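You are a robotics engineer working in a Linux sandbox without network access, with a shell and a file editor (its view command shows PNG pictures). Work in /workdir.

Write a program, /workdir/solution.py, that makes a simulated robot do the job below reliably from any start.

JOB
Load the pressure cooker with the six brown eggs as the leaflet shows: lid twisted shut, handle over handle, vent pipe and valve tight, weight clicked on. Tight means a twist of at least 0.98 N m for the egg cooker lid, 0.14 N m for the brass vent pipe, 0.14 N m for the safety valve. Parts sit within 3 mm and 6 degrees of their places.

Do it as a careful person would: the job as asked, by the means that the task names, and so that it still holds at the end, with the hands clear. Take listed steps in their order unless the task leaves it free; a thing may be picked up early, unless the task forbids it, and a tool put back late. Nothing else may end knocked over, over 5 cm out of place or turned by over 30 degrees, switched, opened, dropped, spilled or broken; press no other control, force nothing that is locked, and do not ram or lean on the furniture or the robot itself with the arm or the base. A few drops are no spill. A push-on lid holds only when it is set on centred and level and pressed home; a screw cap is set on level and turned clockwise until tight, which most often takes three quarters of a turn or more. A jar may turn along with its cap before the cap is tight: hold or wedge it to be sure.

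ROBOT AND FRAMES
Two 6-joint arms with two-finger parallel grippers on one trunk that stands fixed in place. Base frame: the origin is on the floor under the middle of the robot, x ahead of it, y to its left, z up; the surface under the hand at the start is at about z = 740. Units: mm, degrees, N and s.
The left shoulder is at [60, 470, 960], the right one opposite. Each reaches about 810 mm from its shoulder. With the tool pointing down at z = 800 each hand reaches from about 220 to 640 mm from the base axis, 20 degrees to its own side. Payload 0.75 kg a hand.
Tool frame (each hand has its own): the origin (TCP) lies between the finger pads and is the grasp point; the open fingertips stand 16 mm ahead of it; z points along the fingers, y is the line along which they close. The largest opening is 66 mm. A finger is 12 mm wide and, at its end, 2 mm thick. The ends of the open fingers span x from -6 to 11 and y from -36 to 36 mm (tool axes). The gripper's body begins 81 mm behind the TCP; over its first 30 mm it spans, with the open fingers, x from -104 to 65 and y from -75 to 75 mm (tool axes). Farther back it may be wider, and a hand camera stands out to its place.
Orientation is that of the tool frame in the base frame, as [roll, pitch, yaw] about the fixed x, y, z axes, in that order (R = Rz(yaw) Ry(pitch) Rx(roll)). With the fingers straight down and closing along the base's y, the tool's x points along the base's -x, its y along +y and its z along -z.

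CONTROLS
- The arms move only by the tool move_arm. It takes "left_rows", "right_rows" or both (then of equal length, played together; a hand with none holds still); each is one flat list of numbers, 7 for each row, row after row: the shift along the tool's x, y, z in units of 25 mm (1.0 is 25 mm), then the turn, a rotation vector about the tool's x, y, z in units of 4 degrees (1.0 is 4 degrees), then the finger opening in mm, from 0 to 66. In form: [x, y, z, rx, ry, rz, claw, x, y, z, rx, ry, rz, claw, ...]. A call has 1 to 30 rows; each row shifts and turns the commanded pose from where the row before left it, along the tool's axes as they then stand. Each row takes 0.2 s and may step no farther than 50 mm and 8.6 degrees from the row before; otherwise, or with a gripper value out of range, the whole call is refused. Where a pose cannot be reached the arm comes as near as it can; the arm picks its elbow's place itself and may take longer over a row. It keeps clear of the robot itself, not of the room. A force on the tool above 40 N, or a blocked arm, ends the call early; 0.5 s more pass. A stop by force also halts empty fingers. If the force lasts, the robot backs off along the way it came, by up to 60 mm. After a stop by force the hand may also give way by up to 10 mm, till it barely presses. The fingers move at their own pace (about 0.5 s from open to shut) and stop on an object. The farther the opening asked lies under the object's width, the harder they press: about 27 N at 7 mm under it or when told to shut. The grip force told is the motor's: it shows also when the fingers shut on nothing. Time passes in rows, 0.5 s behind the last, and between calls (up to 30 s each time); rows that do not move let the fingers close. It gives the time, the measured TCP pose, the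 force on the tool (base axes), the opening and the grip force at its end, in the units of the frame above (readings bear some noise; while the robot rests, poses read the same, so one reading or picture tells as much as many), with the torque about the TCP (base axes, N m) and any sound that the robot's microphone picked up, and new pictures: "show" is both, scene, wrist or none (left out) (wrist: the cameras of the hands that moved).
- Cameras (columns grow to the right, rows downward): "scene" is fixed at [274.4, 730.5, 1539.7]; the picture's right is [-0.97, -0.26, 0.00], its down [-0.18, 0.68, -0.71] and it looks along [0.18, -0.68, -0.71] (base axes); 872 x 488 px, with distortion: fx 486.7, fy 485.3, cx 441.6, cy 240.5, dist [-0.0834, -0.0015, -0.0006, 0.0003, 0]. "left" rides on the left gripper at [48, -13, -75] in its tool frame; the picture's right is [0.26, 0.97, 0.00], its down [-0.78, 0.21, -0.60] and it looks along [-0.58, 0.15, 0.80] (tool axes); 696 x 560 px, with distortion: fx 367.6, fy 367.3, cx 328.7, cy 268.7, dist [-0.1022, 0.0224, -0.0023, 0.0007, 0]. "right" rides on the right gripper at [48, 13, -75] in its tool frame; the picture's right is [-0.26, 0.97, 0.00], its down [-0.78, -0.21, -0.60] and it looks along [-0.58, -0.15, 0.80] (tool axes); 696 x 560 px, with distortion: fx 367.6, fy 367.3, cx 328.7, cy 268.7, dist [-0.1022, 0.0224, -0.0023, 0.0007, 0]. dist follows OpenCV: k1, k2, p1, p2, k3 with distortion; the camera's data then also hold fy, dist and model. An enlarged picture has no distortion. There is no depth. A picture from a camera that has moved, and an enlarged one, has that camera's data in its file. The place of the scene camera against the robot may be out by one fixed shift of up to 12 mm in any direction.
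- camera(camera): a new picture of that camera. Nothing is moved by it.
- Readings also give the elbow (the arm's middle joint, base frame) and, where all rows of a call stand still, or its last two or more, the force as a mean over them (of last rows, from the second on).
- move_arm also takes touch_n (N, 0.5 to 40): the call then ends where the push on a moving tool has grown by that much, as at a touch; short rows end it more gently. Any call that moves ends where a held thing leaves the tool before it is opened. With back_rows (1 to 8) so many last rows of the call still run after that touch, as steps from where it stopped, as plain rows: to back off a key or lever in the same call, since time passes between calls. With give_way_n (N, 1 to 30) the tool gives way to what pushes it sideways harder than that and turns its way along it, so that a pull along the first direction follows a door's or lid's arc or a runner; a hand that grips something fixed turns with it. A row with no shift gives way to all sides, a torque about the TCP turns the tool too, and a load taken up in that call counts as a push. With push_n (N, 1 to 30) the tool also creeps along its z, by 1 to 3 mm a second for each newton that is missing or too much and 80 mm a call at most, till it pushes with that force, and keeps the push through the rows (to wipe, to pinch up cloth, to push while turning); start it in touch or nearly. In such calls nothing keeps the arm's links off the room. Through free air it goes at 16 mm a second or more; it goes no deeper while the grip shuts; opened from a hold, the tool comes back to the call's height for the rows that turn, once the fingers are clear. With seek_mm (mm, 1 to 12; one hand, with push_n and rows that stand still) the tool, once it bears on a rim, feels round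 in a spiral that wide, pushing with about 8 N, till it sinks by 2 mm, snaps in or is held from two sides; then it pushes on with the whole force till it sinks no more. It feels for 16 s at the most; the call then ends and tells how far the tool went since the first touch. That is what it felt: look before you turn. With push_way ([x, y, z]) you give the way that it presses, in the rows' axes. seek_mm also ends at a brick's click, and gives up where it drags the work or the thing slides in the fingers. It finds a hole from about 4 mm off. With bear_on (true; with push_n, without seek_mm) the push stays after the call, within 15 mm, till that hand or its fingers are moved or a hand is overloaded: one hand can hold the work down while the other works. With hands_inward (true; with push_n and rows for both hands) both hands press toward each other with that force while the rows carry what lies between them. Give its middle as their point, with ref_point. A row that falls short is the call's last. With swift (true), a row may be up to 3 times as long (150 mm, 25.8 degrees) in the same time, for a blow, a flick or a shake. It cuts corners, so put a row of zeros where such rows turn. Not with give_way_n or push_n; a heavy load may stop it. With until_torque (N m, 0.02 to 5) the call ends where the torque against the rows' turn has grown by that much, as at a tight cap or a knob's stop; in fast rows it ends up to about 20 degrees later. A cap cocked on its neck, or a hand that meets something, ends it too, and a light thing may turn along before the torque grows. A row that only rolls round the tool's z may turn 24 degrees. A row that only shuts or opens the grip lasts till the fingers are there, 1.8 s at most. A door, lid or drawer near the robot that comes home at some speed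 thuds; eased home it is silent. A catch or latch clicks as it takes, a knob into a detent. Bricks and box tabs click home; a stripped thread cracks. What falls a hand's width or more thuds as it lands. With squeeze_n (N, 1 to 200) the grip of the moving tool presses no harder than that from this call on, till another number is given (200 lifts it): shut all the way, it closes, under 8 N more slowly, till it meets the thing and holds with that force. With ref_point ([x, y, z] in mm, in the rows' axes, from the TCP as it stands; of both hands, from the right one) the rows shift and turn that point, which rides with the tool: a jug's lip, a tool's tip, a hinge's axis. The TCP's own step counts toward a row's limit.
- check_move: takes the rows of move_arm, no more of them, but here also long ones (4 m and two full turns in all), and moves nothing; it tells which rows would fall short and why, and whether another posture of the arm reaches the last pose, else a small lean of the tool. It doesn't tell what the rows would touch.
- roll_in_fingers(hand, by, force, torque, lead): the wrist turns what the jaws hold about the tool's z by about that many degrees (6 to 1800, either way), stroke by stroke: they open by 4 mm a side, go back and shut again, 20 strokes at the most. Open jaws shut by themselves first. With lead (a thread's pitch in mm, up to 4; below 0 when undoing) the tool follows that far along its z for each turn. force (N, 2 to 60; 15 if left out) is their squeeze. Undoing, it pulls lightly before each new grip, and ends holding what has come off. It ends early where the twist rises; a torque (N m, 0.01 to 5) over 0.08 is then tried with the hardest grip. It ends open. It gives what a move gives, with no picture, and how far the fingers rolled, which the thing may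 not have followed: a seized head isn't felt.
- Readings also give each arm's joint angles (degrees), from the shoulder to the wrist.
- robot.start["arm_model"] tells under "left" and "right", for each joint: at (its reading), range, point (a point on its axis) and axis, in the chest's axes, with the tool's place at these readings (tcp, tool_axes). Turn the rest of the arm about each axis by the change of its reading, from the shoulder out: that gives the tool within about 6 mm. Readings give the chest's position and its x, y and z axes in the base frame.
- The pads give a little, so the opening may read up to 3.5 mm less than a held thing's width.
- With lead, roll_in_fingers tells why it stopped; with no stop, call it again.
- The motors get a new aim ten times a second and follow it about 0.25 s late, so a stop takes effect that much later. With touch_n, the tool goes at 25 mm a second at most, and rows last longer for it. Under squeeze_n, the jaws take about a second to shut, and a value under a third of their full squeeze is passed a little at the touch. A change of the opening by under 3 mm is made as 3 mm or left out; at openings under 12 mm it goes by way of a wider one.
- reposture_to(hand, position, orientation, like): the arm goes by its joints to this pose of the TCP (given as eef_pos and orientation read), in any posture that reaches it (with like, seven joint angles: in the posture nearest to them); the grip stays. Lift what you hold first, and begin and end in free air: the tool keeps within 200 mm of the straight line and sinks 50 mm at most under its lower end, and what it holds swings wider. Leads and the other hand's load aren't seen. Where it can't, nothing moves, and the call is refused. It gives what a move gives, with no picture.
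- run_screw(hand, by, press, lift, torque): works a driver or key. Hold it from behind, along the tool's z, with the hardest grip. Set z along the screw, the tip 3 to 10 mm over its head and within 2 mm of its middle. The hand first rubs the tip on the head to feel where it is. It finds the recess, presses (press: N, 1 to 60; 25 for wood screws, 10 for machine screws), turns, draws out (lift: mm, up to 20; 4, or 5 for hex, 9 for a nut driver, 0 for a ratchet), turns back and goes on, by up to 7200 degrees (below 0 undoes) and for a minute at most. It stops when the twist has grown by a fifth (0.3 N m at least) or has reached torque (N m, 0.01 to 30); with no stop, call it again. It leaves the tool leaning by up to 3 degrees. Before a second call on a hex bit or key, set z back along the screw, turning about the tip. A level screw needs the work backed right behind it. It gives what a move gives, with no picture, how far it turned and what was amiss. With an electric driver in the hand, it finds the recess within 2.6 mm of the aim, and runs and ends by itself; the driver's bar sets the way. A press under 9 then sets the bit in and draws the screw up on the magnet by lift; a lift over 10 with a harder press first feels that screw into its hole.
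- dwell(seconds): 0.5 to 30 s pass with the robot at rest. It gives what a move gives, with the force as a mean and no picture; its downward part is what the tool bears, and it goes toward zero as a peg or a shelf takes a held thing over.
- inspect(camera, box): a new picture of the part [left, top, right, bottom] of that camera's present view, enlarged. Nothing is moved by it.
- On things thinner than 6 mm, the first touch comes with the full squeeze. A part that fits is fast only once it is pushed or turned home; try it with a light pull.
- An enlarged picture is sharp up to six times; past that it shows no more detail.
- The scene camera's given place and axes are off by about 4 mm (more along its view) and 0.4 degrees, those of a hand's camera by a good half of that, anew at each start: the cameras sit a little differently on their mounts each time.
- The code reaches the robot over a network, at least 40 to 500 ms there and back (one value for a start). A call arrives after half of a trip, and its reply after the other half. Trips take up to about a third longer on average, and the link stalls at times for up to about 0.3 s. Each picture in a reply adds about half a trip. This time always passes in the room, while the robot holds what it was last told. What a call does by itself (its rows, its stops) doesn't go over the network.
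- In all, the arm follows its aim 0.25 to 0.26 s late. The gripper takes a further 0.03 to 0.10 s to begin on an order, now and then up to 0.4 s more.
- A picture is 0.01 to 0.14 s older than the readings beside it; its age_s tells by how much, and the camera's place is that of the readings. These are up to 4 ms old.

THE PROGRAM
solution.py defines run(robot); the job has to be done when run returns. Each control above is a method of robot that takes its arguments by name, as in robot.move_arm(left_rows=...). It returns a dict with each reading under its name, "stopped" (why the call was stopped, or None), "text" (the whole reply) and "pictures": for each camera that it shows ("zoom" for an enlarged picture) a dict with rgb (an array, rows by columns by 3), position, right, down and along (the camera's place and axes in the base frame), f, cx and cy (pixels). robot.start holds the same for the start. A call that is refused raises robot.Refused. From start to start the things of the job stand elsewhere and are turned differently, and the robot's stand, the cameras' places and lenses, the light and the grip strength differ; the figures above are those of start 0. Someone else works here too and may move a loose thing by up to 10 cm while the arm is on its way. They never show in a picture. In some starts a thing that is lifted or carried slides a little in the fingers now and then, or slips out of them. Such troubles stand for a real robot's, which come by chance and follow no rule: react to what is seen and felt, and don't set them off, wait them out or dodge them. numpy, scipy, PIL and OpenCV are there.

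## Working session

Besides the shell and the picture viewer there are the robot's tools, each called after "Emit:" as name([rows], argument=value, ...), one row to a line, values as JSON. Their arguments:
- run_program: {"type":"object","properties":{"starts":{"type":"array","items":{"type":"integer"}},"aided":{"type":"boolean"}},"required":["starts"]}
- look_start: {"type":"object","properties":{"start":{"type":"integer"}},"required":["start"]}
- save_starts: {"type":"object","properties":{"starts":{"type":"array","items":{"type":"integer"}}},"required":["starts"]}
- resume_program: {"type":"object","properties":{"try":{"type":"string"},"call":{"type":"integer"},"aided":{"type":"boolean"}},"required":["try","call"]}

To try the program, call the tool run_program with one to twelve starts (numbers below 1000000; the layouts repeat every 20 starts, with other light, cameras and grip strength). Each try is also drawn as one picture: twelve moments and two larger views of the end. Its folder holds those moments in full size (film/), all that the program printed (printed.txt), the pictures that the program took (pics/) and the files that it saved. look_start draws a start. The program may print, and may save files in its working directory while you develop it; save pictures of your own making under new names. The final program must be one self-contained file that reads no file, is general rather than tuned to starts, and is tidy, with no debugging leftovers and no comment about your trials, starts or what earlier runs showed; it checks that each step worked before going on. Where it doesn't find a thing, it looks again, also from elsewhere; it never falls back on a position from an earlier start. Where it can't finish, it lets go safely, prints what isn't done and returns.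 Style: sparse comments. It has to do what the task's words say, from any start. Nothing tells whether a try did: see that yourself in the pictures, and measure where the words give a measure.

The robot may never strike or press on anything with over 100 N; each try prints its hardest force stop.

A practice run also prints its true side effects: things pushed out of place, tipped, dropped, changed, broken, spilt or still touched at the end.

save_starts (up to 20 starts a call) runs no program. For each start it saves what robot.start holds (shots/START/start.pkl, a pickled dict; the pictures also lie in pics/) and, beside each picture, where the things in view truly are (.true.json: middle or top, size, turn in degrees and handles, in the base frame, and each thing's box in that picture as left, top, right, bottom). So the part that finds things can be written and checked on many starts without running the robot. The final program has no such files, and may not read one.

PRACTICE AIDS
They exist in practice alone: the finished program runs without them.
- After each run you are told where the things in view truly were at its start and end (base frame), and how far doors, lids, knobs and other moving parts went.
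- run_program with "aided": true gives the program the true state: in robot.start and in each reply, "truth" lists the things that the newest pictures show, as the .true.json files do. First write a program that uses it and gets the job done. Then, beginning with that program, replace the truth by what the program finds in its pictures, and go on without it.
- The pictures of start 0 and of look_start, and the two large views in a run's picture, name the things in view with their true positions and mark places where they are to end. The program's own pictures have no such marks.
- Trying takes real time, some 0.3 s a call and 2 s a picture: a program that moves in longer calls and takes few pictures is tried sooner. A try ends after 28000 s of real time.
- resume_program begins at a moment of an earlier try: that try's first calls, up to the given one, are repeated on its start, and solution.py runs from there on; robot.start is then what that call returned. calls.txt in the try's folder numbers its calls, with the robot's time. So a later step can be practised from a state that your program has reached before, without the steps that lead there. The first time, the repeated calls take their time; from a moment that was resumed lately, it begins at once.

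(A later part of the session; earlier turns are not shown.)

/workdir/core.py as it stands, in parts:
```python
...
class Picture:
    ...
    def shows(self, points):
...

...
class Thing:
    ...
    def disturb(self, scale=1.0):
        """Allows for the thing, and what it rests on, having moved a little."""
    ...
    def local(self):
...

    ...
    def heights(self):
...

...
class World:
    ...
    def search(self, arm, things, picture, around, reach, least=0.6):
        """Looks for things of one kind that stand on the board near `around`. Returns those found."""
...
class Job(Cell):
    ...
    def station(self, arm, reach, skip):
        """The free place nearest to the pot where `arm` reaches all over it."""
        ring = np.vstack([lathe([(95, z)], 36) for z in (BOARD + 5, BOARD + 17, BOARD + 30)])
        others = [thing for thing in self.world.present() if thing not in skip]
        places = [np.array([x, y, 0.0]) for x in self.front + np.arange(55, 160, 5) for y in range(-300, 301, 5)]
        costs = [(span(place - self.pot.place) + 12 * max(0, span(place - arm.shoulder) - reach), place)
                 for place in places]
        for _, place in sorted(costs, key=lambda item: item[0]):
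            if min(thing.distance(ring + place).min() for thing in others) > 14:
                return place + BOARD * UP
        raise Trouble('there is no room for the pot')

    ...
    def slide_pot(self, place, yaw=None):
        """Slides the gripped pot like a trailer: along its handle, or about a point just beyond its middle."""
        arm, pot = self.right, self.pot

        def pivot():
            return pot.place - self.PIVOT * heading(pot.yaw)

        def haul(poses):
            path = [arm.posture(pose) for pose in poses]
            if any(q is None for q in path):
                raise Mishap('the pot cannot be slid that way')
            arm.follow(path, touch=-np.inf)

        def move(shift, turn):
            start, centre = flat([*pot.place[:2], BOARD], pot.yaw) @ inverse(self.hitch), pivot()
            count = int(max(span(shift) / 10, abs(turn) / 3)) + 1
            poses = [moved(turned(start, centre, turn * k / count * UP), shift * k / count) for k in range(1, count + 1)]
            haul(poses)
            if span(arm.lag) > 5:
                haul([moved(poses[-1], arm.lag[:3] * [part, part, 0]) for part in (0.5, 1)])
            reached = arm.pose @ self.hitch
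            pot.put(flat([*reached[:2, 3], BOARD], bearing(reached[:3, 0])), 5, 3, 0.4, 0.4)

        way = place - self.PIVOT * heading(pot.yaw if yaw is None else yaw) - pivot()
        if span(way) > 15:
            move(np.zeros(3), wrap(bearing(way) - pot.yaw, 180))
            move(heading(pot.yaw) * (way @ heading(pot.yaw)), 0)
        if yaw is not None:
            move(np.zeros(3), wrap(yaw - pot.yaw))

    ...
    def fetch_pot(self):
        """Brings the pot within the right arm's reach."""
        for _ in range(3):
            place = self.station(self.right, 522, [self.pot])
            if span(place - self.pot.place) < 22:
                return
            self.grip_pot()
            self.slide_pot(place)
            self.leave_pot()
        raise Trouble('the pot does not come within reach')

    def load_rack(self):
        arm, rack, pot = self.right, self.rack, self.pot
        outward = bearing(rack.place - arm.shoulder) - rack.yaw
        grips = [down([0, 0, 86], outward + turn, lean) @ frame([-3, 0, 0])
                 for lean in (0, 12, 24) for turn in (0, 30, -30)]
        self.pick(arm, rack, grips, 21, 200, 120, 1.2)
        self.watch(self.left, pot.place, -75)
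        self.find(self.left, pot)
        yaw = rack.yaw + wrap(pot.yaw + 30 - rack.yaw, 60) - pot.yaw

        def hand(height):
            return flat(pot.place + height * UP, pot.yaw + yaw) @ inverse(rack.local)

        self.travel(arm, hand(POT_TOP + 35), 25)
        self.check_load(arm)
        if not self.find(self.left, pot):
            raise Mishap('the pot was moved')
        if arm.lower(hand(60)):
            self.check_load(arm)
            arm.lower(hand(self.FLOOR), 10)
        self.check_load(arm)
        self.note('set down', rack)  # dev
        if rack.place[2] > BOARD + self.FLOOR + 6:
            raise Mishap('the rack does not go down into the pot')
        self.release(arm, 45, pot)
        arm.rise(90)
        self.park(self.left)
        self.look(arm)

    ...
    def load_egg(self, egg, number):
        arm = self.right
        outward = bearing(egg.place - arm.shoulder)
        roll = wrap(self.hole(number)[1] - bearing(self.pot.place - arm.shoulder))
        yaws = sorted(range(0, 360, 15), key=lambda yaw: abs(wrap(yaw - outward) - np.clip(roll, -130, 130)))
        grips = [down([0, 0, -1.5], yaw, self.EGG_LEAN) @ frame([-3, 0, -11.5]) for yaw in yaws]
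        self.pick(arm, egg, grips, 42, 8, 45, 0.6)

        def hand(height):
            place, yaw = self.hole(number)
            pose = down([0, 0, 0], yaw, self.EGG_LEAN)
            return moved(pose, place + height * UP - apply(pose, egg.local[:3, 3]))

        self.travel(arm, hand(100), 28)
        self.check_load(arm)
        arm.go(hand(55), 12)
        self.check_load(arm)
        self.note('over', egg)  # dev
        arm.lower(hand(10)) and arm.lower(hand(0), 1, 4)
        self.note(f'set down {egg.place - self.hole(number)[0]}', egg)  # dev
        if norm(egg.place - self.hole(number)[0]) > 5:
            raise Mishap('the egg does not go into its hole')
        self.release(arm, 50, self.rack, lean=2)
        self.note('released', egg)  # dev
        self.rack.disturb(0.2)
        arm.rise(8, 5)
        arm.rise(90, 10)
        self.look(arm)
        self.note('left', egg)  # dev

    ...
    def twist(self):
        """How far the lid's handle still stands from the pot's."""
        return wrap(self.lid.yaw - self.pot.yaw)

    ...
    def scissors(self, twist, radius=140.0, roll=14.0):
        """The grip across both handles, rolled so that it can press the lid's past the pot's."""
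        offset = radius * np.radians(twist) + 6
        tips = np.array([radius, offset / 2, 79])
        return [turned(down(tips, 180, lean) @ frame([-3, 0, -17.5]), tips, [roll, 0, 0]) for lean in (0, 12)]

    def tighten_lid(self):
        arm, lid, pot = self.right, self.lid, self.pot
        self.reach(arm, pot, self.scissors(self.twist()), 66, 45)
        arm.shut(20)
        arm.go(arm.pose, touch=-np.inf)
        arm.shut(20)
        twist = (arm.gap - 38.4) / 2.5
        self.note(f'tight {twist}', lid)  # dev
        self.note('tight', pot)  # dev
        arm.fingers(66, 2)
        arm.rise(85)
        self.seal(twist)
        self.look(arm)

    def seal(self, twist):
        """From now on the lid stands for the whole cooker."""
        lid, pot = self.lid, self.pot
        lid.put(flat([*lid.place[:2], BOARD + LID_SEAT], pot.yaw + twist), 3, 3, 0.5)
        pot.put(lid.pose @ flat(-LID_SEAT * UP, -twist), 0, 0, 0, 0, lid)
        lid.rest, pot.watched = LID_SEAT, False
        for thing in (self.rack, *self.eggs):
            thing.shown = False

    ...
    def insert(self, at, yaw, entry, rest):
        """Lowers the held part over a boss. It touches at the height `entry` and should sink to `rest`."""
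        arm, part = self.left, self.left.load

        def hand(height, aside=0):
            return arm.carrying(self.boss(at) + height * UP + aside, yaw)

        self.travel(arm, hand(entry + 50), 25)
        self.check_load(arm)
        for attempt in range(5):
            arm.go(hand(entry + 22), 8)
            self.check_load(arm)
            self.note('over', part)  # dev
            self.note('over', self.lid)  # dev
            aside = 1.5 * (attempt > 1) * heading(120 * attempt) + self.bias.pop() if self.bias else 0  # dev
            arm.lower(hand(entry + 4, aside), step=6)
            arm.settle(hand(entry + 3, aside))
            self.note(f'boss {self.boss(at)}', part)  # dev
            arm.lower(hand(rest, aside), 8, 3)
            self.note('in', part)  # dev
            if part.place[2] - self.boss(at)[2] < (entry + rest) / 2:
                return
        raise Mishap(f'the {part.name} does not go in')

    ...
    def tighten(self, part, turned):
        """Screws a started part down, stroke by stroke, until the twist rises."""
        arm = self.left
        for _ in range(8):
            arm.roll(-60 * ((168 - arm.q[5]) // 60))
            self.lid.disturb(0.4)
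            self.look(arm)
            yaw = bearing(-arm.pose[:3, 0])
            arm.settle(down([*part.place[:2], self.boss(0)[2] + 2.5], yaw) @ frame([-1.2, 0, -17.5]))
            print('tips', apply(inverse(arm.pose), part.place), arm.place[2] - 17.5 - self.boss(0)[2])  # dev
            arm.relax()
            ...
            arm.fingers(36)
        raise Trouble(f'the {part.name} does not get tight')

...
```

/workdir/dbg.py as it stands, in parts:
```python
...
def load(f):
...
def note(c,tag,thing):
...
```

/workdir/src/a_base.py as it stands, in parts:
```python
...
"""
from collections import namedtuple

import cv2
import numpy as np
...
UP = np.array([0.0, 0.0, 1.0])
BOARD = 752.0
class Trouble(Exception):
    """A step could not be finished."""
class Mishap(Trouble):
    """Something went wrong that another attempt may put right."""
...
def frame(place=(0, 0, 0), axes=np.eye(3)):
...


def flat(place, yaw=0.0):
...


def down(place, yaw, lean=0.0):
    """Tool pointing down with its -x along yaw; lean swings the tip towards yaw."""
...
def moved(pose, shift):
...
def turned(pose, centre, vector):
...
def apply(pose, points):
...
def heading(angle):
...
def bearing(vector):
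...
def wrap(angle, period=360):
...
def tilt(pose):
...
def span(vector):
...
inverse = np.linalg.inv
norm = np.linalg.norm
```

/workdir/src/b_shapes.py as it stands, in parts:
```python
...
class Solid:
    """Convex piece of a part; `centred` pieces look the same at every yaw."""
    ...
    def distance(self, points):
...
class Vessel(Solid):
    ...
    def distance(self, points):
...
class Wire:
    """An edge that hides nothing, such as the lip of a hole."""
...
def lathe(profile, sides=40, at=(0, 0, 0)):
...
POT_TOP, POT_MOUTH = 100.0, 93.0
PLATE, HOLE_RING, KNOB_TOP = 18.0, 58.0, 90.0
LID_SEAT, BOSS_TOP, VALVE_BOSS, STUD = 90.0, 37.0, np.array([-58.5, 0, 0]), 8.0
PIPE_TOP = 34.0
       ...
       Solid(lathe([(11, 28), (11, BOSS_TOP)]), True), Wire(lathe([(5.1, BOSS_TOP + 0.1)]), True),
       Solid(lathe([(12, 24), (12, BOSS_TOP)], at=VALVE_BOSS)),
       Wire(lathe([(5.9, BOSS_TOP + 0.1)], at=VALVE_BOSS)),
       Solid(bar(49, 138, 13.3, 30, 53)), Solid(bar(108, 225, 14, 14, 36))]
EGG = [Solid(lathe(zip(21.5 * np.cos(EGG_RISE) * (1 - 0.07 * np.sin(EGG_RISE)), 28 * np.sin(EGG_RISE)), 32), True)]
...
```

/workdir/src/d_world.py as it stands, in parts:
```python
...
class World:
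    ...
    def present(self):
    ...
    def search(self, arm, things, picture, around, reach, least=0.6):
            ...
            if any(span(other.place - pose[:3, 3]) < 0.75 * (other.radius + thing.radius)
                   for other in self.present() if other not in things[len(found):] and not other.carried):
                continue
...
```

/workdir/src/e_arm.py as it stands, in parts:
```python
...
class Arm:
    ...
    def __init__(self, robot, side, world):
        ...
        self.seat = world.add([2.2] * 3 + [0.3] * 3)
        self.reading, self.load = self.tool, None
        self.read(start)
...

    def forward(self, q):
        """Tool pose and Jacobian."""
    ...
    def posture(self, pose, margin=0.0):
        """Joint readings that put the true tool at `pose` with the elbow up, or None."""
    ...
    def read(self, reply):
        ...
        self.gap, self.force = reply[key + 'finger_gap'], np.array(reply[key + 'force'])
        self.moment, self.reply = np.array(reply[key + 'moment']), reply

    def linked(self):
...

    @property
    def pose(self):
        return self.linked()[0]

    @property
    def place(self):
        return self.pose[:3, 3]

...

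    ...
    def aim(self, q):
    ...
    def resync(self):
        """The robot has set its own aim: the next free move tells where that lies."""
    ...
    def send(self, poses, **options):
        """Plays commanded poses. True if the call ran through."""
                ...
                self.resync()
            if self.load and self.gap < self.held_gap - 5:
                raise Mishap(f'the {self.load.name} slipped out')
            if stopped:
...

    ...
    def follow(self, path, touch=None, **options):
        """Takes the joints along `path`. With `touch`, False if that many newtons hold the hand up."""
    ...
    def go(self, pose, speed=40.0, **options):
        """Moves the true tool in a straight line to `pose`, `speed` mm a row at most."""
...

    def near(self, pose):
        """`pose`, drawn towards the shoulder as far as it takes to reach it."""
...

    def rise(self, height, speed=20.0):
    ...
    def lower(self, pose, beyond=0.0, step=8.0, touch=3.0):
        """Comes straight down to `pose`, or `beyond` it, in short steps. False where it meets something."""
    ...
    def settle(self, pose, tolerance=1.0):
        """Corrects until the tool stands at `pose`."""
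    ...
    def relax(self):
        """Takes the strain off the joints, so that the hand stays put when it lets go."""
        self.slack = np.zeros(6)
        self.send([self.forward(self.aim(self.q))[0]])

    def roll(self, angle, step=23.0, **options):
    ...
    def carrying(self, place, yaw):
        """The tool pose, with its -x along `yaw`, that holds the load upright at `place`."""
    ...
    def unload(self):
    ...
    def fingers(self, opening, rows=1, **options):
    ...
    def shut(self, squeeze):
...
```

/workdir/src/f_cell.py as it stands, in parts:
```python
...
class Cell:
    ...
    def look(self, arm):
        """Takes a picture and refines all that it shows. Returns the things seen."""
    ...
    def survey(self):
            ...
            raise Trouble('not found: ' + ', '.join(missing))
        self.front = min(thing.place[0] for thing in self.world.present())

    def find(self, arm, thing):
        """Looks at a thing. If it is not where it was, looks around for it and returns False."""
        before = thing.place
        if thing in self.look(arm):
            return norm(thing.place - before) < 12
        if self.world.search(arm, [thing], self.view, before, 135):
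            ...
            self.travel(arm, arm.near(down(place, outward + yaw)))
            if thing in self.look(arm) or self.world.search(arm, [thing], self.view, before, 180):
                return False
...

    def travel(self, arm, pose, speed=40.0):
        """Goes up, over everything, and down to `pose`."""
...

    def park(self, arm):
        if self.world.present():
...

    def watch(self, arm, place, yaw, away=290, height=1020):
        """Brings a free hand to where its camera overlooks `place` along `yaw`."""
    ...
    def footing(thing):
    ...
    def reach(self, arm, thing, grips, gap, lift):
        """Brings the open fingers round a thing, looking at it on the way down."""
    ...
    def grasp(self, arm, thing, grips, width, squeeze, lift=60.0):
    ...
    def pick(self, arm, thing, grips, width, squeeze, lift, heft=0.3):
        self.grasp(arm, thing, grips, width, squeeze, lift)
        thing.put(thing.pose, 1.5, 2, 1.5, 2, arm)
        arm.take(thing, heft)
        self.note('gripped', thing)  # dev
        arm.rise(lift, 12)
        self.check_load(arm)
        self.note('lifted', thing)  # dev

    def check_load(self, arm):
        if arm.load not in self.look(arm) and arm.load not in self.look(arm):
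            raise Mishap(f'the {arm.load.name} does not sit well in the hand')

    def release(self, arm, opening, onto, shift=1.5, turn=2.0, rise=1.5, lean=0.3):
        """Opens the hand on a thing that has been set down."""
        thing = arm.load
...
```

```bash
cd /workdir; grep -n "roll " runs/031_start26/log.txt | cut -c1-230 | head -50
```

```text
50:   [558] roll 300 () {'until_torque': 0.2} ok True turned 299.9 q5 -150.7 lag5 -0.52 M [0.26, -0.05, 0.06] F [ 2.9 -4.8  6.9] gap 22.7 grip 32.8 at [441.8  72.2 902.6] t 891.1
56:   [564] roll -300 () {} ok True turned -299.5 q5 148.3 lag5 0.56 M [0.07, 0.04, -0.06] F [ 0.8 -0.9 -0.9] gap 35.6 grip 0.1 at [439.9  74.  902.9] t 902.1
63:   [570] roll 300 (23,) {'until_torque': 0.2} ok True turned 299.7 q5 -151.0 lag5 -0.42 M [0.33, 0.11, 0.11] F [ 8.2 -7.9  2.9] gap 22.7 grip 33.3 at [435.9  77.  897.3] t 914.2
66:   [574] roll -300 () {} ok True turned -299.6 q5 148.3 lag5 0.53 M [0.09, 0.08, -0.07] F [ 2.  -3.1  0.7] gap 35.6 grip 0.0 at [436.   76.3 900.9] t 921.9
73:   [580] roll 300 (23,) {'until_torque': 0.2} ok True turned 299.5 q5 -151.3 lag5 -0.54 M [0.16, 0.06, 0.08] F [-0.8 -0.3 -0.4] gap 22.7 grip 32.7 at [432.6  80.7 897.9] t 932.5
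76:   [584] roll -300 () {} ok True turned -299.6 q5 148.0 lag5 0.58 M [-0.09, -0.05, -0.06] F [-2.8  3.2 -1.7] gap 35.6 grip 0.1 at [433.   80.4 899.3] t 940.3
87:   [594] roll 300 (5,) {'until_torque': 0.2} ok False turned 195.5 q5 -47.7 lag5 0.00 M [-0.11, 0.03, -0.15] F [-0.2  0.7  0.2] gap 22.1 grip 33.2 at [434.2  79.1 899.9] t 963.4
92:   [598] roll -1 () {} ok True turned -0.9 q5 -46.8 lag5 0.07 M [0.15, 0.07, -0.2] F [ 5.  -4.1  1.1] gap 22.1 grip 33.4 at [434.2  79.  899.9] t 967.2
94:   [599] roll 8 (1,) {'until_torque': 0.2} ok False turned 0.6 q5 -47.3 lag5 0.00 M [-0.1, 0.01, -0.17] F [-0.6  0.3  0.8] gap 22.1 grip 33.1 at [434.2  78.8 899.9] t 969.0
96:   [601] roll -1 () {} ok True turned -0.8 q5 -46.6 lag5 0.24 M [-0.07, 0.0, -0.21] F [-0.8  0.2 -0.4] gap 22.1 grip 33.0 at [434.2  78.9 899.9] t 971.0
98:   [602] roll 8 (1,) {'until_torque': 0.3} ok False turned 1.3 q5 -47.9 lag5 0.00 M [-0.17, 0.02, -0.03] F [ 0.6 -0.6  0.4] gap 22.1 grip 32.7 at [434.2  78.7 899.9] t 973.0
100:   [604] roll -1 () {} ok True turned -0.7 q5 -47.2 lag5 0.34 M [0.04, 0.11, -0.15] F [ 2.3 -1.7  1. ] gap 22.1 grip 32.9 at [434.2  78.8 899.9] t 975.0
101:   [605] roll 8 (1,) {'until_torque': 0.45} ok True turned 6.4 q5 -53.6 lag5 -1.30 M [-0.16, -0.07, 0.41] F [-2.   1.4 -0.2] gap 22.5 grip 33.0 at [433.8  78.7 899.9] t 979.0
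149:   [646] roll 300 () {'until_torque': 0.2} ok True turned 299.7 q5 -150.8 lag5 -0.67 M [-0.04, 0.06, 0.08] F [-1.1  1.4  4.4] gap 22.1 grip 32.6 at [444.9 140.2 903. ] t 1043.3
155:   [652] roll -300 () {} ok True turned -299.6 q5 148.4 lag5 0.51 M [0.11, 0.03, -0.08] F [ 1.1 -1.   0.3] gap 36.2 grip 0.1 at [443.7 142.2 905.4] t 1054.0
165:   [661] roll 300 (23,) {'until_torque': 0.2} ok True turned 299.0 q5 -150.6 lag5 -0.89 M [-0.09, -0.18, 0.13] F [-6.9  5.   0.1] gap 22.1 grip 33.2 at [442.  145.5 897.7] t 1068.4
168:   [665] roll -300 () {} ok True turned -299.4 q5 148.6 lag5 0.94 M [0.02, -0.08, -0.07] F [ 0.1 -0.2  0.2] gap 36.2 grip 0.0 at [442.1 145.8 898.3] t 1075.6
175:   [673] roll 300 (5,) {'until_torque': 0.2} ok True turned 299.6 q5 -151.2 lag5 -0.21 M [0.07, -0.19, 0.09] F [-0.9  0.6 -0.6] gap 22.1 grip 33.2 at [442.1 147.6 898.6] t 1099.4
178:   [677] roll -300 () {} ok True turned -299.5 q5 148.2 lag5 0.58 M [-0.01, 0.0, -0.09] F [-1.3  1.8 -1. ] gap 36.2 grip 0.1 at [441.2 148.3 898.3] t 1107.2
186:   [684] roll 300 (5,) {'until_torque': 0.2} ok False turned 180.2 q5 -32.8 lag5 0.00 M [0.02, 0.11, -0.3] F [ 0.9  0.4 -0.3] gap 22.1 grip 32.7 at [443.9 148.8 899.2] t 1128.8
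191:   [688] roll -1 () {} ok True turned -1.1 q5 -31.7 lag5 -0.12 M [0.02, 0.13, -0.32] F [ 4.6 -1.9  2.8] gap 22.1 grip 32.8 at [444.1 148.7 899.1] t 1132.3
193:   [689] roll 8 (1,) {'until_torque': 0.2} ok False turned 1.3 q5 -33.0 lag5 0.00 M [0.03, 0.06, -0.01] F [-0.3  0.1 -0.5] gap 22.1 grip 32.7 at [444.  148.6 899.2] t 1134.2
195:   [691] roll -1 () {} ok True turned -0.5 q5 -32.5 lag5 0.52 M [0.08, 0.12, -0.32] F [ 4.6 -2.9  1.2] gap 22.1 grip 33.3 at [444.1 148.6 899.1] t 1136.3
197:   [692] roll 8 (1,) {'until_torque': 0.3} ok False turned 0.9 q5 -33.4 lag5 0.00 M [0.03, 0.02, 0.02] F [-0.5 -0.3  1.5] gap 22.3 grip 32.9 at [444.1 148.4 899.1] t 1138.3
199:   [694] roll -1 () {} ok True turned -0.6 q5 -32.8 lag5 0.41 M [0.08, 0.14, -0.26] F [ 4.9 -3.1  2.3] gap 22.1 grip 32.9 at [444.1 148.4 899.1] t 1140.5
201:   [695] roll 8 (1,) {'until_torque': 0.45} ok False turned 1.4 q5 -34.2 lag5 0.00 M [0.08, 0.1, 0.08] F [-0.4  0.3  0.2] gap 22.3 grip 33.2 at [444.1 148.3 899.1] t 1142.6
```

```bash
cd /workdir; cp -r src src_ctx5; python3 - <<'E'
import re
def sub(f,a,b,n=1):
    s=open(f).read(); assert s.count(a)>=1,(f,a); open(f,'w').write(s.replace(a,b) if n==0 else s.replace(a,b,n))
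sub('src/b_shapes.py',"90.0, 37.0, np.array","90.0, 37.7, np.array")
sub('src/d_world.py',"""for other in self.present() if other not in things[len(found):] and not other.carried):""",
"""for other in self.present() if other not in things[len(found):] and not other.holder):""")
sub('src/e_arm.py',"""        self.moment, self.reply = np.array(reply[key + 'moment']), reply
""","""        self.moment, self.reply = np.array(reply[key + 'moment']), reply  # dev
        self.snapped = self.snapped or 'snap' in reply['text']
""")
sub('src/e_arm.py',"self.reading, self.load = self.tool, None","self.reading, self.load, self.snapped = self.tool, None, False")
sub('src/e_arm.py',"""            if self.load and self.gap < self.held_gap - 5:
                raise""","""            if self.load and not self.holding:
                raise""")
sub('src/e_arm.py',"""    @property
    def support(self):""","""    @property
    def holding(self):
        return self.gap > self.held_gap - 5

    @property
    def support(self):""")
E
grep -n "snap\|click" -r runs/031_start26/printed.txt runs/031_start26/calls.txt | head; python3 - <<'E'
import pickle
s=pickle.load(open('/workdir/shots/0/start.pkl','rb')); print(repr(s['text'])[:1500]); print([k for k in s])
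E
```

```text
'clock: 0.0\nleft_eef_pos: [281.1, 69.9, 1073.9]\nleft_orientation: [178.9, -0.6, 179.8]\nleft_force: [-0.5, 0.2, -0.5]\nleft_moment: [0.0, 0.0, 0.0]\nleft_finger_gap: 66.1\nleft_gripper_force: 0.1\nleft_joint angles: [61.1, 22.0, 0.0, 57.0, 0.0, 102.4, 60.8]\nleft_elbow: [141.0, 324.0, 1216.1]\nright_eef_pos: [303.6, -182.0, 1118.4]\nright_orientation: [-179.1, -0.7, -179.7]\nright_force: [-0.8, -0.2, -0.3]\nright_moment: [0.01, -0.01, -0.04]\nright_finger_gap: 66.1\nright_gripper_force: 0.0\nright_joint angles: [49.8, 5.5, 0.0, 71.9, -0.1, 103.8, 49.5]\nright_elbow: [117.0, -403.0, 1252.9]\nchest position: [0.1, -0.0, 959.8]\nchest axes: [[1.0, 0.0004, 0.0], [-0.0004, 1.0, 0.0], [0.0, 0.0, 1.0]]'
['stopped', 'text', 'clock', 'left_eef_pos', 'left_orientation', 'left_force', 'left_moment', 'left_finger_gap', 'left_gripper_force', 'left_joint angles', 'left_elbow', 'right_eef_pos', 'right_orientation', 'right_force', 'right_moment', 'right_finger_gap', 'right_gripper_force', 'right_joint angles', 'right_elbow', 'chest position', 'chest axes', 'pictures', 'arm_model']
```

```bash
cd /workdir; python3 - <<'E'
def sub(f,a,b,n=1):
    s=open(f).read(); assert s.count(a)>=1,(f,a); open(f,'w').write(s.replace(a,b,n))
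sub('src/a_base.py',"from collections import namedtuple\n","from collections import namedtuple\nfrom functools import partial\n")
sub('src/e_arm.py',"self.snapped or 'snap' in reply['text']","self.snapped or 'snap' in reply['text'].partition('heard:')[2]")
sub('src/e_arm.py',"""        self.slack = np.zeros(6)
        self.send([self.forward(self.aim(self.q))[0]])
""","""        if self.synced:
            self.slack = np.zeros(6)
            self.send([self.forward(self.aim(self.q))[0]])

    def strain(self, rise):
        \"\"\"Aims so much higher while something may hold the hand. Returns how far it went.\"\"\"
        before = self.place[2]
        self.go(moved(self.pose, rise * UP), touch=-np.inf)
        return self.place[2] - before

    def press(self, force):
        self.send([self.command] * 12, push_n=force)
        self.resync()
""")
f='src/f_cell.py'
sub(f,"""        self.front = min(thing.place[0] for thing in self.world.present())
""","""        self.eggs.sort(key=lambda egg: -span(egg.place - self.right.shoulder))
        self.stands = np.array([thing.place for thing in (*self.eggs, self.pipe, self.valve)])

    def sees(self, arm, thing=None):
        \"\"\"Looks, and tells whether the thing or a large part in it shows. The hand's load has to.\"\"\"
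        for _ in range(2):
            seen = self.look(arm)
            if not arm.load or arm.load in seen:
                return any(other is thing or other.holder is thing and other.radius > 50 for other in seen)
        raise Mishap(f'the {arm.load.name} does not sit well in the hand')
""")
sub(f,"""        if thing in self.look(arm):
            return norm""","""        if self.sees(arm, thing):
            return norm""")
sub(f,"if thing in self.look(arm) or self.world.search(arm, [thing], self.view, before, 180):","if self.sees(arm, thing) or self.world.search(arm, [thing], self.view, before, 180):")
sub(f,"""    def park(self, arm):""","""    def bring(self, arm, pose, target, speed):
        \"\"\"Travels to `pose()`, which depends on the target's place, until the target is seen there.\"\"\"
        for _ in range(4):
            self.travel(arm, pose(), speed)
            if self.find(arm, target):
                return
        raise Mishap(f'the {target.name} does not stay in place')

    def park(self, arm):""")
sub(f,"""        self.grasp(arm, thing, grips, width, squeeze, lift)
        thing.put(thing.pose, 1.5, 2, 1.5, 2, arm)
""","""        self.grasp(arm, thing, grips, width, squeeze, lift)
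        thing.origin = self.footing(thing), thing.holder, lift
        thing.put(thing.pose, 1.5, 2, 1.5, 1.5, arm)
""")
sub(f,"""        self.check_load(arm)
        self.note('lifted', thing)  # dev

    def check_load(self, arm):
        if arm.load not in self.look(arm) and arm.load not in self.look(arm):
            raise Mishap(f'the {arm.load.name} does not sit well in the hand')
""","""        self.sees(arm)
        self.note('lifted', thing)  # dev
""")
s=open(f).read()
s+='''

    def put_back(self, arm):
        thing = arm.load
        pose, holder, lift = thing.origin
        try:
            if arm.holding:
                hand = arm.carrying(pose[:3, 3], bearing(-(pose @ inverse(thing.local))[:3, 0]))
                self.travel(arm, arm.near(moved(hand, lift * UP)), 20)
                arm.lower(hand, 8)
        except Mishap as mishap:
            print(mishap)
        thing.put(pose, 4, 4, holder=holder)
        arm.unload()

    def recover(self):
        """Leaves both hands empty and clear of the work."""
        for arm in (self.right, self.left):
            if arm.load:
                self.put_back(arm)
            arm.fingers(min(66, arm.gap + 16), 3)
            self.park(arm)
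'''
open(f,'w').write(s.replace('3)\n\n\n    def put_back','3)\n\n    def put_back'))
E
cat > src/g_job.py <<'E'


# ---------------------------------------------------------------- the job

class Job(Cell):
    HITCH, PIVOT = 178.0, 30.0
    EGG_LEAN, EGG_SEAT, FLOOR = -6.0, 17.2, 4.0
    TWIST, LEVER = 25.5, 150.0
    TIGHT = 0.2

    def work(self):
        steps = [('finding the parts', self.survey), ('the rack into the pot', self.load_rack),
                 *[(f'egg {k + 1} into the rack', partial(self.load_egg, k)) for k in range(6)],
                 ('the lid onto the pot', self.put_lid_on), ('twisting the lid shut', self.shut_lid),
                 ('screwing the vent pipe in', partial(self.screw_in, self.pipe, CENTRE_BOSS)),
                 ('screwing the safety valve in', partial(self.screw_in, self.valve, VALVE_BOSS)),
                 ('clicking the weight on', self.fit_weight)]
        steps = steps[self.done:]  # dev
        try:
            while steps:
                self.persist(steps[0][1])
                steps.pop(0)
                self.mark(steps)  # dev
        except (Trouble, self.robot.Refused) as trouble:
            print(f'Stopped: {trouble}. Not done: ' + ', '.join(name for name, _ in steps))
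        self.recover()

    def persist(self, step):
        for self.attempt in range(5):
            try:
                return step()
            except Mishap as mishap:
                print(f'Again: {mishap}')
                self.recover()
        raise Trouble('too many attempts')

    def demand(self, met, fault):
        """A fine tolerance is worth two more attempts; after them the fault is only told."""
        if not met and self.attempt < 2:
            raise Mishap(fault)
        if not met:
            print(f'Not right: {fault}')

    # ------------------------------------------------------------ sliding the pot

    def station(self, arm, reach, others):
        """The free place nearest to the pot where `arm` reaches all over it."""
        ring = np.vstack([lathe([(95, z)], 36) for z in (5, 17, 30)])
        places = [np.array([x, y, BOARD]) for x in self.stands[:, 0].min() + np.arange(55, 160, 5)
                  for y in range(-300, 301, 5)]
        for place in sorted(places, key=lambda place: span(place - self.pot.place)
                            + 12 * max(0, span(place - arm.shoulder) - reach)):
            if (min(span(place - stand) for stand in self.stands) > 130
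                    and min(thing.distance(ring + place).min() for thing in others) > 14):
                return place
        raise Trouble('there is no room for the pot')

    def grip_pot(self):
        grips = [down([self.HITCH, 0, 76], 180, lean) for lean in (0, -12, -24, 12)]
        self.grasp(self.right, self.pot, grips, 29, 200, 30)
        self.hitch = inverse(self.right.pose) @ self.pot.pose

    def slide_pot(self, place, yaw=None):
        """Slides the gripped pot like a trailer: along its handle, or about a point just beyond its middle."""
        arm, pot = self.right, self.pot

        def pivot():
            return pot.place - self.PIVOT * heading(pot.yaw)

        def move(shift, turn):
            start, centre = flat([*pot.place[:2], BOARD], pot.yaw) @ inverse(self.hitch), pivot()
            count = int(max(span(shift) / 10, abs(turn) / 3)) + 1
            poses = [moved(turned(start, centre, turn * k / count * UP), shift * k / count) for k in range(1, count + 1)]
            arm.haul(poses)
            if span(arm.lag) > 5:
                arm.haul([moved(poses[-1], arm.lag[:3] * [part, part, 0]) for part in (0.5, 1)])
            reached = arm.pose @ self.hitch
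            pot.put(flat([*reached[:2, 3], BOARD], bearing(reached[:3, 0])), 5, 3, 0.4, 0.4)

        way = place - self.PIVOT * heading(pot.yaw if yaw is None else yaw) - pivot()
        if span(way) > 15:
            move(np.zeros(3), wrap(bearing(way) - pot.yaw, 180))
            move(heading(pot.yaw) * (way @ heading(pot.yaw)), 0)
        if yaw is not None:
            move(np.zeros(3), wrap(yaw - pot.yaw))
        arm.relax()
        arm.fingers(56, 2)
        arm.rise(90)
        yaw = pot.yaw - 180
        self.travel(arm, arm.near(down([*(pot.place - 170 * heading(yaw))[:2], 1020], yaw, 5)))
        self.find(arm, pot)
        self.note('slid', pot)  # dev

    def fetch_pot(self):
        """Brings the pot within the right arm's reach."""
        for _ in range(3):
            if span(self.pot.place - self.right.shoulder) < 548:
                return
            others = [thing for thing in (self.lid, self.rack, self.weight, *self.eggs) if not thing.holder]
            place = self.station(self.right, 522, others)
            if span(place - self.pot.place) < 22:
                return
            self.grip_pot()
            self.slide_pot(place)
        raise Trouble('the pot does not come within reach')

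    # ------------------------------------------------------------ rack and eggs

    def load_rack(self):
        arm, rack, pot = self.right, self.rack, self.pot
        self.fetch_pot()
        outward = bearing(rack.place - arm.shoulder) - rack.yaw
        grips = [down([0, 0, 86], outward + turn, lean) @ frame([-3, 0, 0])
                 for lean in (0, 12, 24) for turn in (0, 30, -30)]
        self.pick(arm, rack, grips, 21, 200, 120, 1.2)
        self.watch(self.left, pot.place, -75)
        self.find(self.left, pot)
        yaw = rack.yaw + wrap(pot.yaw + 30 - rack.yaw, 60) - pot.yaw

        def hand(height):
            return flat(pot.place + height * UP, pot.yaw + yaw) @ inverse(rack.local)

        self.travel(arm, hand(POT_TOP + 35), 25)
        self.sees(arm)
        if not self.find(self.left, pot):
            raise Mishap('the pot was moved')
        if arm.lower(hand(60)):
            self.sees(arm)
            arm.lower(hand(self.FLOOR), 10)
        self.sees(arm)
        self.note('set down', rack)  # dev
        if rack.place[2] > BOARD + self.FLOOR + 6:
            raise Mishap('the rack does not go down into the pot')
        self.release(arm, 45, pot)
        arm.rise(90)
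        self.look(self.left)
        self.park(self.left)
        seen = rack in self.look(arm)
        self.note(f'left {rack.local[:3, 3]} {wrap(rack.yaw - pot.yaw - 30, 60):.1f}', rack)  # dev
        self.note('left', pot)  # dev
        self.demand(seen and span(rack.place - pot.place) < 2.3 and abs(wrap(rack.yaw - pot.yaw - 30, 60)) < 2.5,
                    'the rack is not centred in the pot')

    def hole(self, number):
        """Where an egg sits, and the way from there to the pot's middle."""
        first = self.pot.yaw + wrap(self.rack.yaw - self.pot.yaw - 30, 60) + 30
        way = heading(first + 60 * number)
        return self.rack.place + HOLE_RING * way + (PLATE + self.EGG_SEAT) * UP, bearing(-way)

    def load_egg(self, number):
        arm, egg = self.right, self.eggs[number]
        self.fetch_pot()
        outward = bearing(egg.place - arm.shoulder)
        roll = wrap(self.hole(number)[1] - bearing(self.pot.place - arm.shoulder))
        yaws = sorted(range(0, 360, 15), key=lambda yaw: abs(wrap(yaw - outward) - np.clip(roll, -130, 130)))
        grips = [down([0, 0, -1.5], yaw, self.EGG_LEAN) @ frame([-3, 0, -11.5]) for yaw in yaws]
        self.pick(arm, egg, grips, 42, 8, 45, 0.6)

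        def hand(height):
            place, yaw = self.hole(number)
            pose = down([0, 0, 0], yaw, self.EGG_LEAN)
            if tilt(pose @ egg.local) > 4:
                return arm.carrying(place + height * UP, yaw)
            return moved(pose, place + height * UP - apply(pose, egg.local[:3, 3]))

        self.bring(arm, partial(hand, 100), self.pot, 28)
        self.bring(arm, partial(hand, 55), self.pot, 12)
        self.note('over', egg)  # dev
        if arm.lower(hand(10)):
            arm.lower(hand(0), 1, 4)
        self.note(f'set down {egg.place - self.hole(number)[0]}', egg)  # dev
        if norm(egg.place - self.hole(number)[0]) > 5:
            self.sees(arm)
            if norm(egg.place - self.hole(number)[0]) > 5:
                raise Mishap('the egg does not go into its hole')
        self.release(arm, 50, self.rack, lean=2)
        self.rack.disturb(0.2)
        arm.rise(8, 5)
        arm.rise(90, 10)
        seen = egg in self.look(arm)
        self.note(f'left {seen} {egg.place - self.hole(number)[0]}', egg)  # dev
        self.demand(seen and norm(egg.place - self.hole(number)[0]) < 3 and tilt(egg.pose) < 6,
                    f'egg {number + 1} does not sit upright in its hole')

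    # ------------------------------------------------------------ the lid

    def twist(self):
        """How far the lid's handle still stands from the pot's."""
        return wrap(self.lid.yaw - self.pot.yaw)

    def put_lid_on(self):
        """The left hand lifts the lid out of the way, and the right slides the pot under it."""
        arm, lid, pot = self.left, self.lid, self.pot
        place = self.station(arm, 535, [self.weight])
        yaw = bearing(self.right.shoulder - place) + 25
        away = span(place - pot.place) > 35 or abs(wrap(pot.yaw - yaw)) > 20
        if away:
            self.grip_pot()
        grips = [down([65, 0, 40.5], 0, lean) @ frame([-3, 0, -12]) for lean in (15, 25)]
        self.pick(arm, lid, grips, 27.5, 200, 60 if lid.holder else 150, 3)
        if away:
            self.slide_pot(place, yaw)
        self.watch(self.right, pot.place, pot.yaw + 150, 250, 980)
        self.find(self.right, pot)

        def hand(height):
            return flat(pot.place + (LID_SEAT + height) * UP, pot.yaw + self.TWIST) @ inverse(lid.local)

        arm.go(arm.near(hand(65)), 20)
        arm.go(hand(40), 8)
        self.sees(arm)
        if not self.find(self.right, pot):
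            raise Mishap('the pot was moved')
        self.note('over', lid)  # dev
        arm.lower(hand(22))
        self.look(self.right)
        self.note('close', lid)  # dev
        arm.settle(hand(14))
        arm.lower(hand(0), 6, 5)
        self.note('set down', lid)  # dev
        self.release(arm, 50, pot, 1.5, 1.5, 3, 1.5)
        arm.rise(70, 10)
        seen = lid in self.look(self.right) + self.look(arm)
        self.note(f'released {lid.local[:3, 3]} {self.twist():.1f}', lid)  # dev
        self.note('released', pot)  # dev
        self.demand(seen and norm(lid.local[:3, 3] - LID_SEAT * UP) < 3.5 and tilt(lid.local) < 1.5
                    and abs(self.twist() - self.TWIST) < 3, 'the lid does not sit on the pot')

    def turn_lid(self):
        """The left hand holds the pot's ear while the right pushes the lid's handle round."""
        arm, lid, pot = self.right, self.lid, self.pot
        ears = [down([-117, 0, 82], 0, lean) @ frame([-3, 0, -13]) for lean in (25, 35)]
        self.grasp(self.left, pot, ears, 59, 200, 45)
        self.reach(arm, lid, [down([self.LEVER, 0, 36], 180, lean) for lean in (0, 12, 24)], 44, 45)
        start, centre, turn = arm.pose, pot.place, self.twist() + 6
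        self.note('ready', lid)  # dev
        arm.haul([turned(start, centre, -angle * UP) for angle in np.linspace(0, turn, 25)[1:]])
        self.note('turning', lid)  # dev
        self.note('turning', pot)  # dev
        lid.put(pot.pose @ flat(LID_SEAT * UP, 3), 0.5, 3, 0.5, 0.2, pot)
        pot.disturb()
        arm.relax()
        arm.fingers(66)
        self.left.fingers(66, 2)
        self.left.rise(70)
        arm.rise(60)
        self.look(self.left)
        self.look(arm)
        self.note('turned', lid)  # dev
        self.note('turned', pot)  # dev

    def scissors(self, radius=140.0, roll=14.0):
        """The grip across both handles, rolled so that it can press the lid's past the pot's."""
        tips = np.array([radius, (radius * np.radians(self.twist()) + 6) / 2, 79])
        return [turned(down(tips, 180, lean) @ frame([-3, 0, -17.5]), tips, [roll, 0, 0]) for lean in (0, 12)]

    def shut_lid(self):
        arm, lid, pot = self.right, self.lid, self.pot
        for _ in range(3):
            if self.twist() > 8:
                self.turn_lid()
        self.reach(arm, pot, self.scissors(), 66, 45)
        arm.shut(20)
        arm.relax()
        arm.shut(20)
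        twist = (arm.gap - 38.4) / 2.5
        self.note(f'tight {twist}', lid)  # dev
        self.note('tight', pot)  # dev
        arm.fingers(66, 2)
        arm.rise(85)
        if not -2.6 < twist < 5.5:
            print('Not right: the lid does not come tight with its handle over the pot\'s')
        self.seal(twist)
        self.find(arm, lid)
        self.park(arm)

    def seal(self, twist):
        """From now on the lid stands for the whole cooker."""
        lid, pot = self.lid, self.pot
        lid.put(flat([*lid.place[:2], BOARD + LID_SEAT], pot.yaw + twist), 3, 3, 0.5)
        pot.put(lid.pose @ flat(-LID_SEAT * UP, -twist), 0, 0, 0, 0, lid)
        lid.rest, pot.watched = LID_SEAT, False
        for thing in (self.rack, *self.eggs):
            thing.shown = False

    # ------------------------------------------------------------ pipe, valve and weight

    def boss(self, at):
        return apply(self.lid.pose, at)

    def insert(self, at, turn, entry, rest):
        """Lowers the held part over a boss. It touches at the height `entry` and should sink to `rest`."""
        arm, part = self.left, self.left.load

        def hand(height, aside=0):
            place = self.boss(at)
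            return arm.carrying(place + height * UP + aside, bearing(place - arm.shoulder) + turn)

        self.bring(arm, partial(hand, entry + 50), self.lid, 25)
        for attempt in range(5):
            self.bring(arm, partial(hand, entry + 22), self.lid, 8)
            self.note('over', part)  # dev
            self.note('over', self.lid)  # dev
            aside = 1.5 * (attempt > 1) * heading(120 * attempt)
            arm.lower(hand(entry + 4, aside), step=6)
            arm.settle(hand(entry + 3, aside))
            arm.lower(hand(rest, aside), 8, 3, 4)
            self.note(f'in {part.place - self.boss(at)}', part)  # dev
            if part.place[2] - self.boss(at)[2] < (entry + rest) / 2:
                return
        raise Mishap(f'the {part.name} does not go in')

    def collar_grips(self, part):
        """Grips from above; on the valve they meet its flats."""
        outward = bearing(part.place - self.left.shoulder) - bearing(self.footing(part)[:3, 0])
        yaws = sorted(range(0, 360, 60), key=lambda yaw: abs(wrap(yaw - outward - 40)))
        return [down([0, 0, 2], yaw) @ frame([-0.7, 0, -17.5]) for yaw in yaws]

    def stroke(self, speed):
        """Turns the gripped part as far as the wrist goes. True if it is tight."""
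        arm = self.left
        if arm.roll(60 * ((arm.q[5] + 164) // 60), speed, until_torque=self.TIGHT):
            return False
        arm.roll(-1)
        before = arm.q[5]
        return not arm.roll(8, 1, until_torque=self.TIGHT) and before - arm.q[5] < 4

    def start_screw(self, part, at):
        arm = self.left
        self.pick(arm, part, self.collar_grips(part), 22.5, 200, 40)
        for _ in range(3):
            self.insert(at, 150, STUD, 4.5)
            self.stroke(12)
            self.lid.disturb(0.3)
            self.sees(arm)
            self.note(f'started {part.place - self.boss(at)}', part)  # dev
            if part.place[2] - self.boss(at)[2] < 5 or arm.strain(9) < 4:
                arm.relax()
                self.release(arm, 36, self.lid)
                return
        raise Mishap(f'the thread of the {part.name} does not take')

    def screw_in(self, part, at):
        arm, lid = self.left, self.lid
        if part.holder is lid:
            self.reach(arm, part, self.collar_grips(part), 36, 40)
        else:
            self.start_screw(part, at)
        for _ in range(9):
            part.put(flat(self.boss(at) + 1.5 * UP, bearing(arm.pose[:3, 0])), 0.5, 3, 1.5, holder=lid)
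            arm.roll(-60 * ((168 - arm.q[5]) // 60))
            lid.disturb(0.6)
            if part not in self.look(arm):
                raise Mishap(f'the {part.name} is not between the fingers')
            tips = [*part.place[:2], self.boss(at)[2] + 2.5]
            arm.settle(down(tips, bearing(-arm.pose[:3, 0])) @ frame([-0.5, 0, -17.5]))
            arm.relax()
            arm.shut(200)
            if abs(arm.gap - 22.5) > 4:
                raise Mishap(f'the grip on the {part.name} missed')
            tight = self.stroke(3.5)
            self.note(f'turn {tight}', part)  # dev
            arm.relax()
            arm.fingers(36)
            if tight:
                break
        else:
            raise Trouble(f'the {part.name} does not get tight')
        part.put(flat(self.boss(at), bearing(arm.pose[:3, 0])), 0.5, 3, 1.5, holder=lid)
        arm.rise(70)
        lid.disturb(2.5)
        self.find(arm, lid)
        self.note(f'tight {part.place - self.boss(at)}', part)  # dev
        self.note('tight', lid)  # dev
        self.demand(norm(part.place - self.boss(at)) < 2.5, f'the {part.name} is not down on its boss')

    def fit_weight(self):
        arm, weight = self.left, self.weight
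        if weight.holder is not self.lid:
            outward = bearing(weight.place - arm.shoulder)
            yaws = sorted(range(0, 360, 15), key=lambda yaw: abs(wrap(yaw - outward)))
            grips = [down([0, 0, height], yaw, lean) @ frame([-1.5, 0, -17.5])
                     for lean in (0, 15, 30) for height in (7, 13) for yaw in yaws]
            self.pick(arm, weight, grips, 27, 200, 40, 0.7)
            arm.snapped = False
            self.insert(CENTRE_BOSS, 40, PIPE_TOP, 15)
            self.release(arm, 44, self.lid, 0.7, 2, 2)
            arm.rise(50)

        def hand(height):
            top = self.boss(CENTRE_BOSS)
            top[2] = weight.heights()[1] + height
            return down(top, bearing(top - arm.shoulder)) @ frame([-3, 0, -17.5])

        for force in (27, 30, 33):
            self.bring(arm, partial(hand, 30), self.lid, 20)
            arm.fingers(0, 3)
            arm.lower(hand(4))
            arm.settle(hand(3))
            arm.lower(hand(0), 6, 3)
            self.note('to press', weight)  # dev
            arm.press(force)
            self.note('pressed', weight)  # dev
            arm.rise(100)
            if arm.snapped:
                break
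        else:
            raise Trouble('the weight does not click')
        self.find(arm, self.lid)
        self.note(f'end {weight.place - self.boss(CENTRE_BOSS)}', weight)  # dev
E
cat > src/z_run.py <<'E'


def run(robot):
    Job(robot).work()
E
python3 - <<'E'
def sub(f,a,b,n=1):
    s=open(f).read(); assert s.count(a)>=1,(f,a); open(f,'w').write(s.replace(a,b,n))
sub('/workdir/src/b_shapes.py',"""LID_SEAT, BOSS_TOP, VALVE_BOSS, STUD = 90.0, 37.7, np.array([-58.5, 0, 0]), 8.0
PIPE_TOP = 34.0
""","""LID_SEAT, BOSS_TOP, STUD, PIPE_TOP = 90.0, 37.7, 8.0, 34.0
CENTRE_BOSS, VALVE_BOSS = np.array([[0, 0, BOSS_TOP], [-58.5, 0, BOSS_TOP]])
""")
sub('/workdir/src/b_shapes.py',"""       Solid(lathe([(12, 24), (12, BOSS_TOP)], at=VALVE_BOSS)),
       Wire(lathe([(5.9, BOSS_TOP + 0.1)], at=VALVE_BOSS)),
""","""       Solid(lathe([(12, -13.5), (12, 0)], at=VALVE_BOSS)), Wire(lathe([(5.9, 0.1)], at=VALVE_BOSS)),
""")
sub('/workdir/src/e_arm.py',"""    def near(self, pose):""","""    def haul(self, poses):
        \"\"\"Goes through `poses` against the drag of what the hand pushes along.\"\"\"
        path = [self.posture(pose) for pose in poses]
        if any(q is None for q in path):
            raise Mishap(f'the {self.side} hand cannot follow that path')
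        self.follow(path, touch=-np.inf)

    def near(self, pose):""")
E
grep -n "gap" runs/031_start26/log.txt | grep fingers | cut -c1-150 | sed -n 1,40p
```

```text
20:   [531] l fingers 0 {'squeeze_n': 200} gap 22.7 force 32.7 at [384.2 369.1 783.3]
21:   [532] l fingers 0 {} gap 22.7 force 32.8 at [384.3 369.1 783.3]
55:   [563] l fingers 36 {} gap 35.6 force 0.0 at [440.4  74.4 903.1]
61:   [568] l fingers 0 {'squeeze_n': 200} gap 22.7 force 33.4 at [438.7  76.1 898.2]
62:   [569] l fingers 0 {} gap 22.7 force 33.1 at [438.7  76.1 898.2]
65:   [573] l fingers 36 {} gap 35.6 force 0.1 at [436.1  77.4 897.3]
71:   [578] l fingers 0 {'squeeze_n': 200} gap 22.7 force 33.7 at [435.2  80.4 898.9]
72:   [579] l fingers 0 {} gap 22.7 force 32.7 at [435.2  80.4 898.9]
75:   [583] l fingers 36 {} gap 35.6 force 0.1 at [432.9  81.1 898. ]
84:   [591] l fingers 0 {'squeeze_n': 200} gap 22.5 force 33.0 at [435.7  81.7 900.5]
85:   [592] l fingers 0 {} gap 22.5 force 32.9 at [435.7  81.7 900.5]
104:   [609] l fingers 40 {} gap 40.5 force 0.1 at [434.   77.9 899.9]
123:   [624] l fingers 0 {'squeeze_n': 200} gap 25.6 force 32.9 at [385.3 302.5 783.3]
124:   [625] l fingers 0 {} gap 25.6 force 32.9 at [385.3 302.5 783.3]
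154:   [651] l fingers 36 {} gap 36.2 force 0.0 at [444.  142.9 903.3]
163:   [659] l fingers 0 {'squeeze_n': 200} gap 22.1 force 33.1 at [442.8 145.7 898.9]
164:   [660] l fingers 0 {} gap 22.1 force 32.9 at [442.8 145.7 898.9]
167:   [664] l fingers 36 {} gap 36.2 force 0.1 at [441.3 146.2 898. ]
173:   [669] l fingers 0 {'squeeze_n': 200} gap 22.1 force 32.8 at [443.6 147.1 899.4]
174:   [670] l fingers 0 {} gap 22.1 force 33.1 at [443.6 147.1 899.4]
177:   [676] l fingers 36 {} gap 36.2 force 0.1 at [442.5 147.4 898.6]
183:   [681] l fingers 0 {'squeeze_n': 200} gap 22.3 force 33.4 at [442.4 150.8 900. ]
184:   [682] l fingers 0 {} gap 22.1 force 32.9 at [442.4 150.8 900. ]
204:   [699] l fingers 40 {} gap 40.3 force 0.0 at [443.9 148.1 899. ]
238:   [727] l fingers 0 {'squeeze_n': 200} gap 26.8 force 32.9 at [382.2 238.  790. ]
239:   [728] l fingers 0 {} gap 26.8 force 32.8 at [382.2 238.  790. ]
277:   [764] l fingers 45 {} gap 45.2 force 0.1 at [420.4  99.5 892.1]
```

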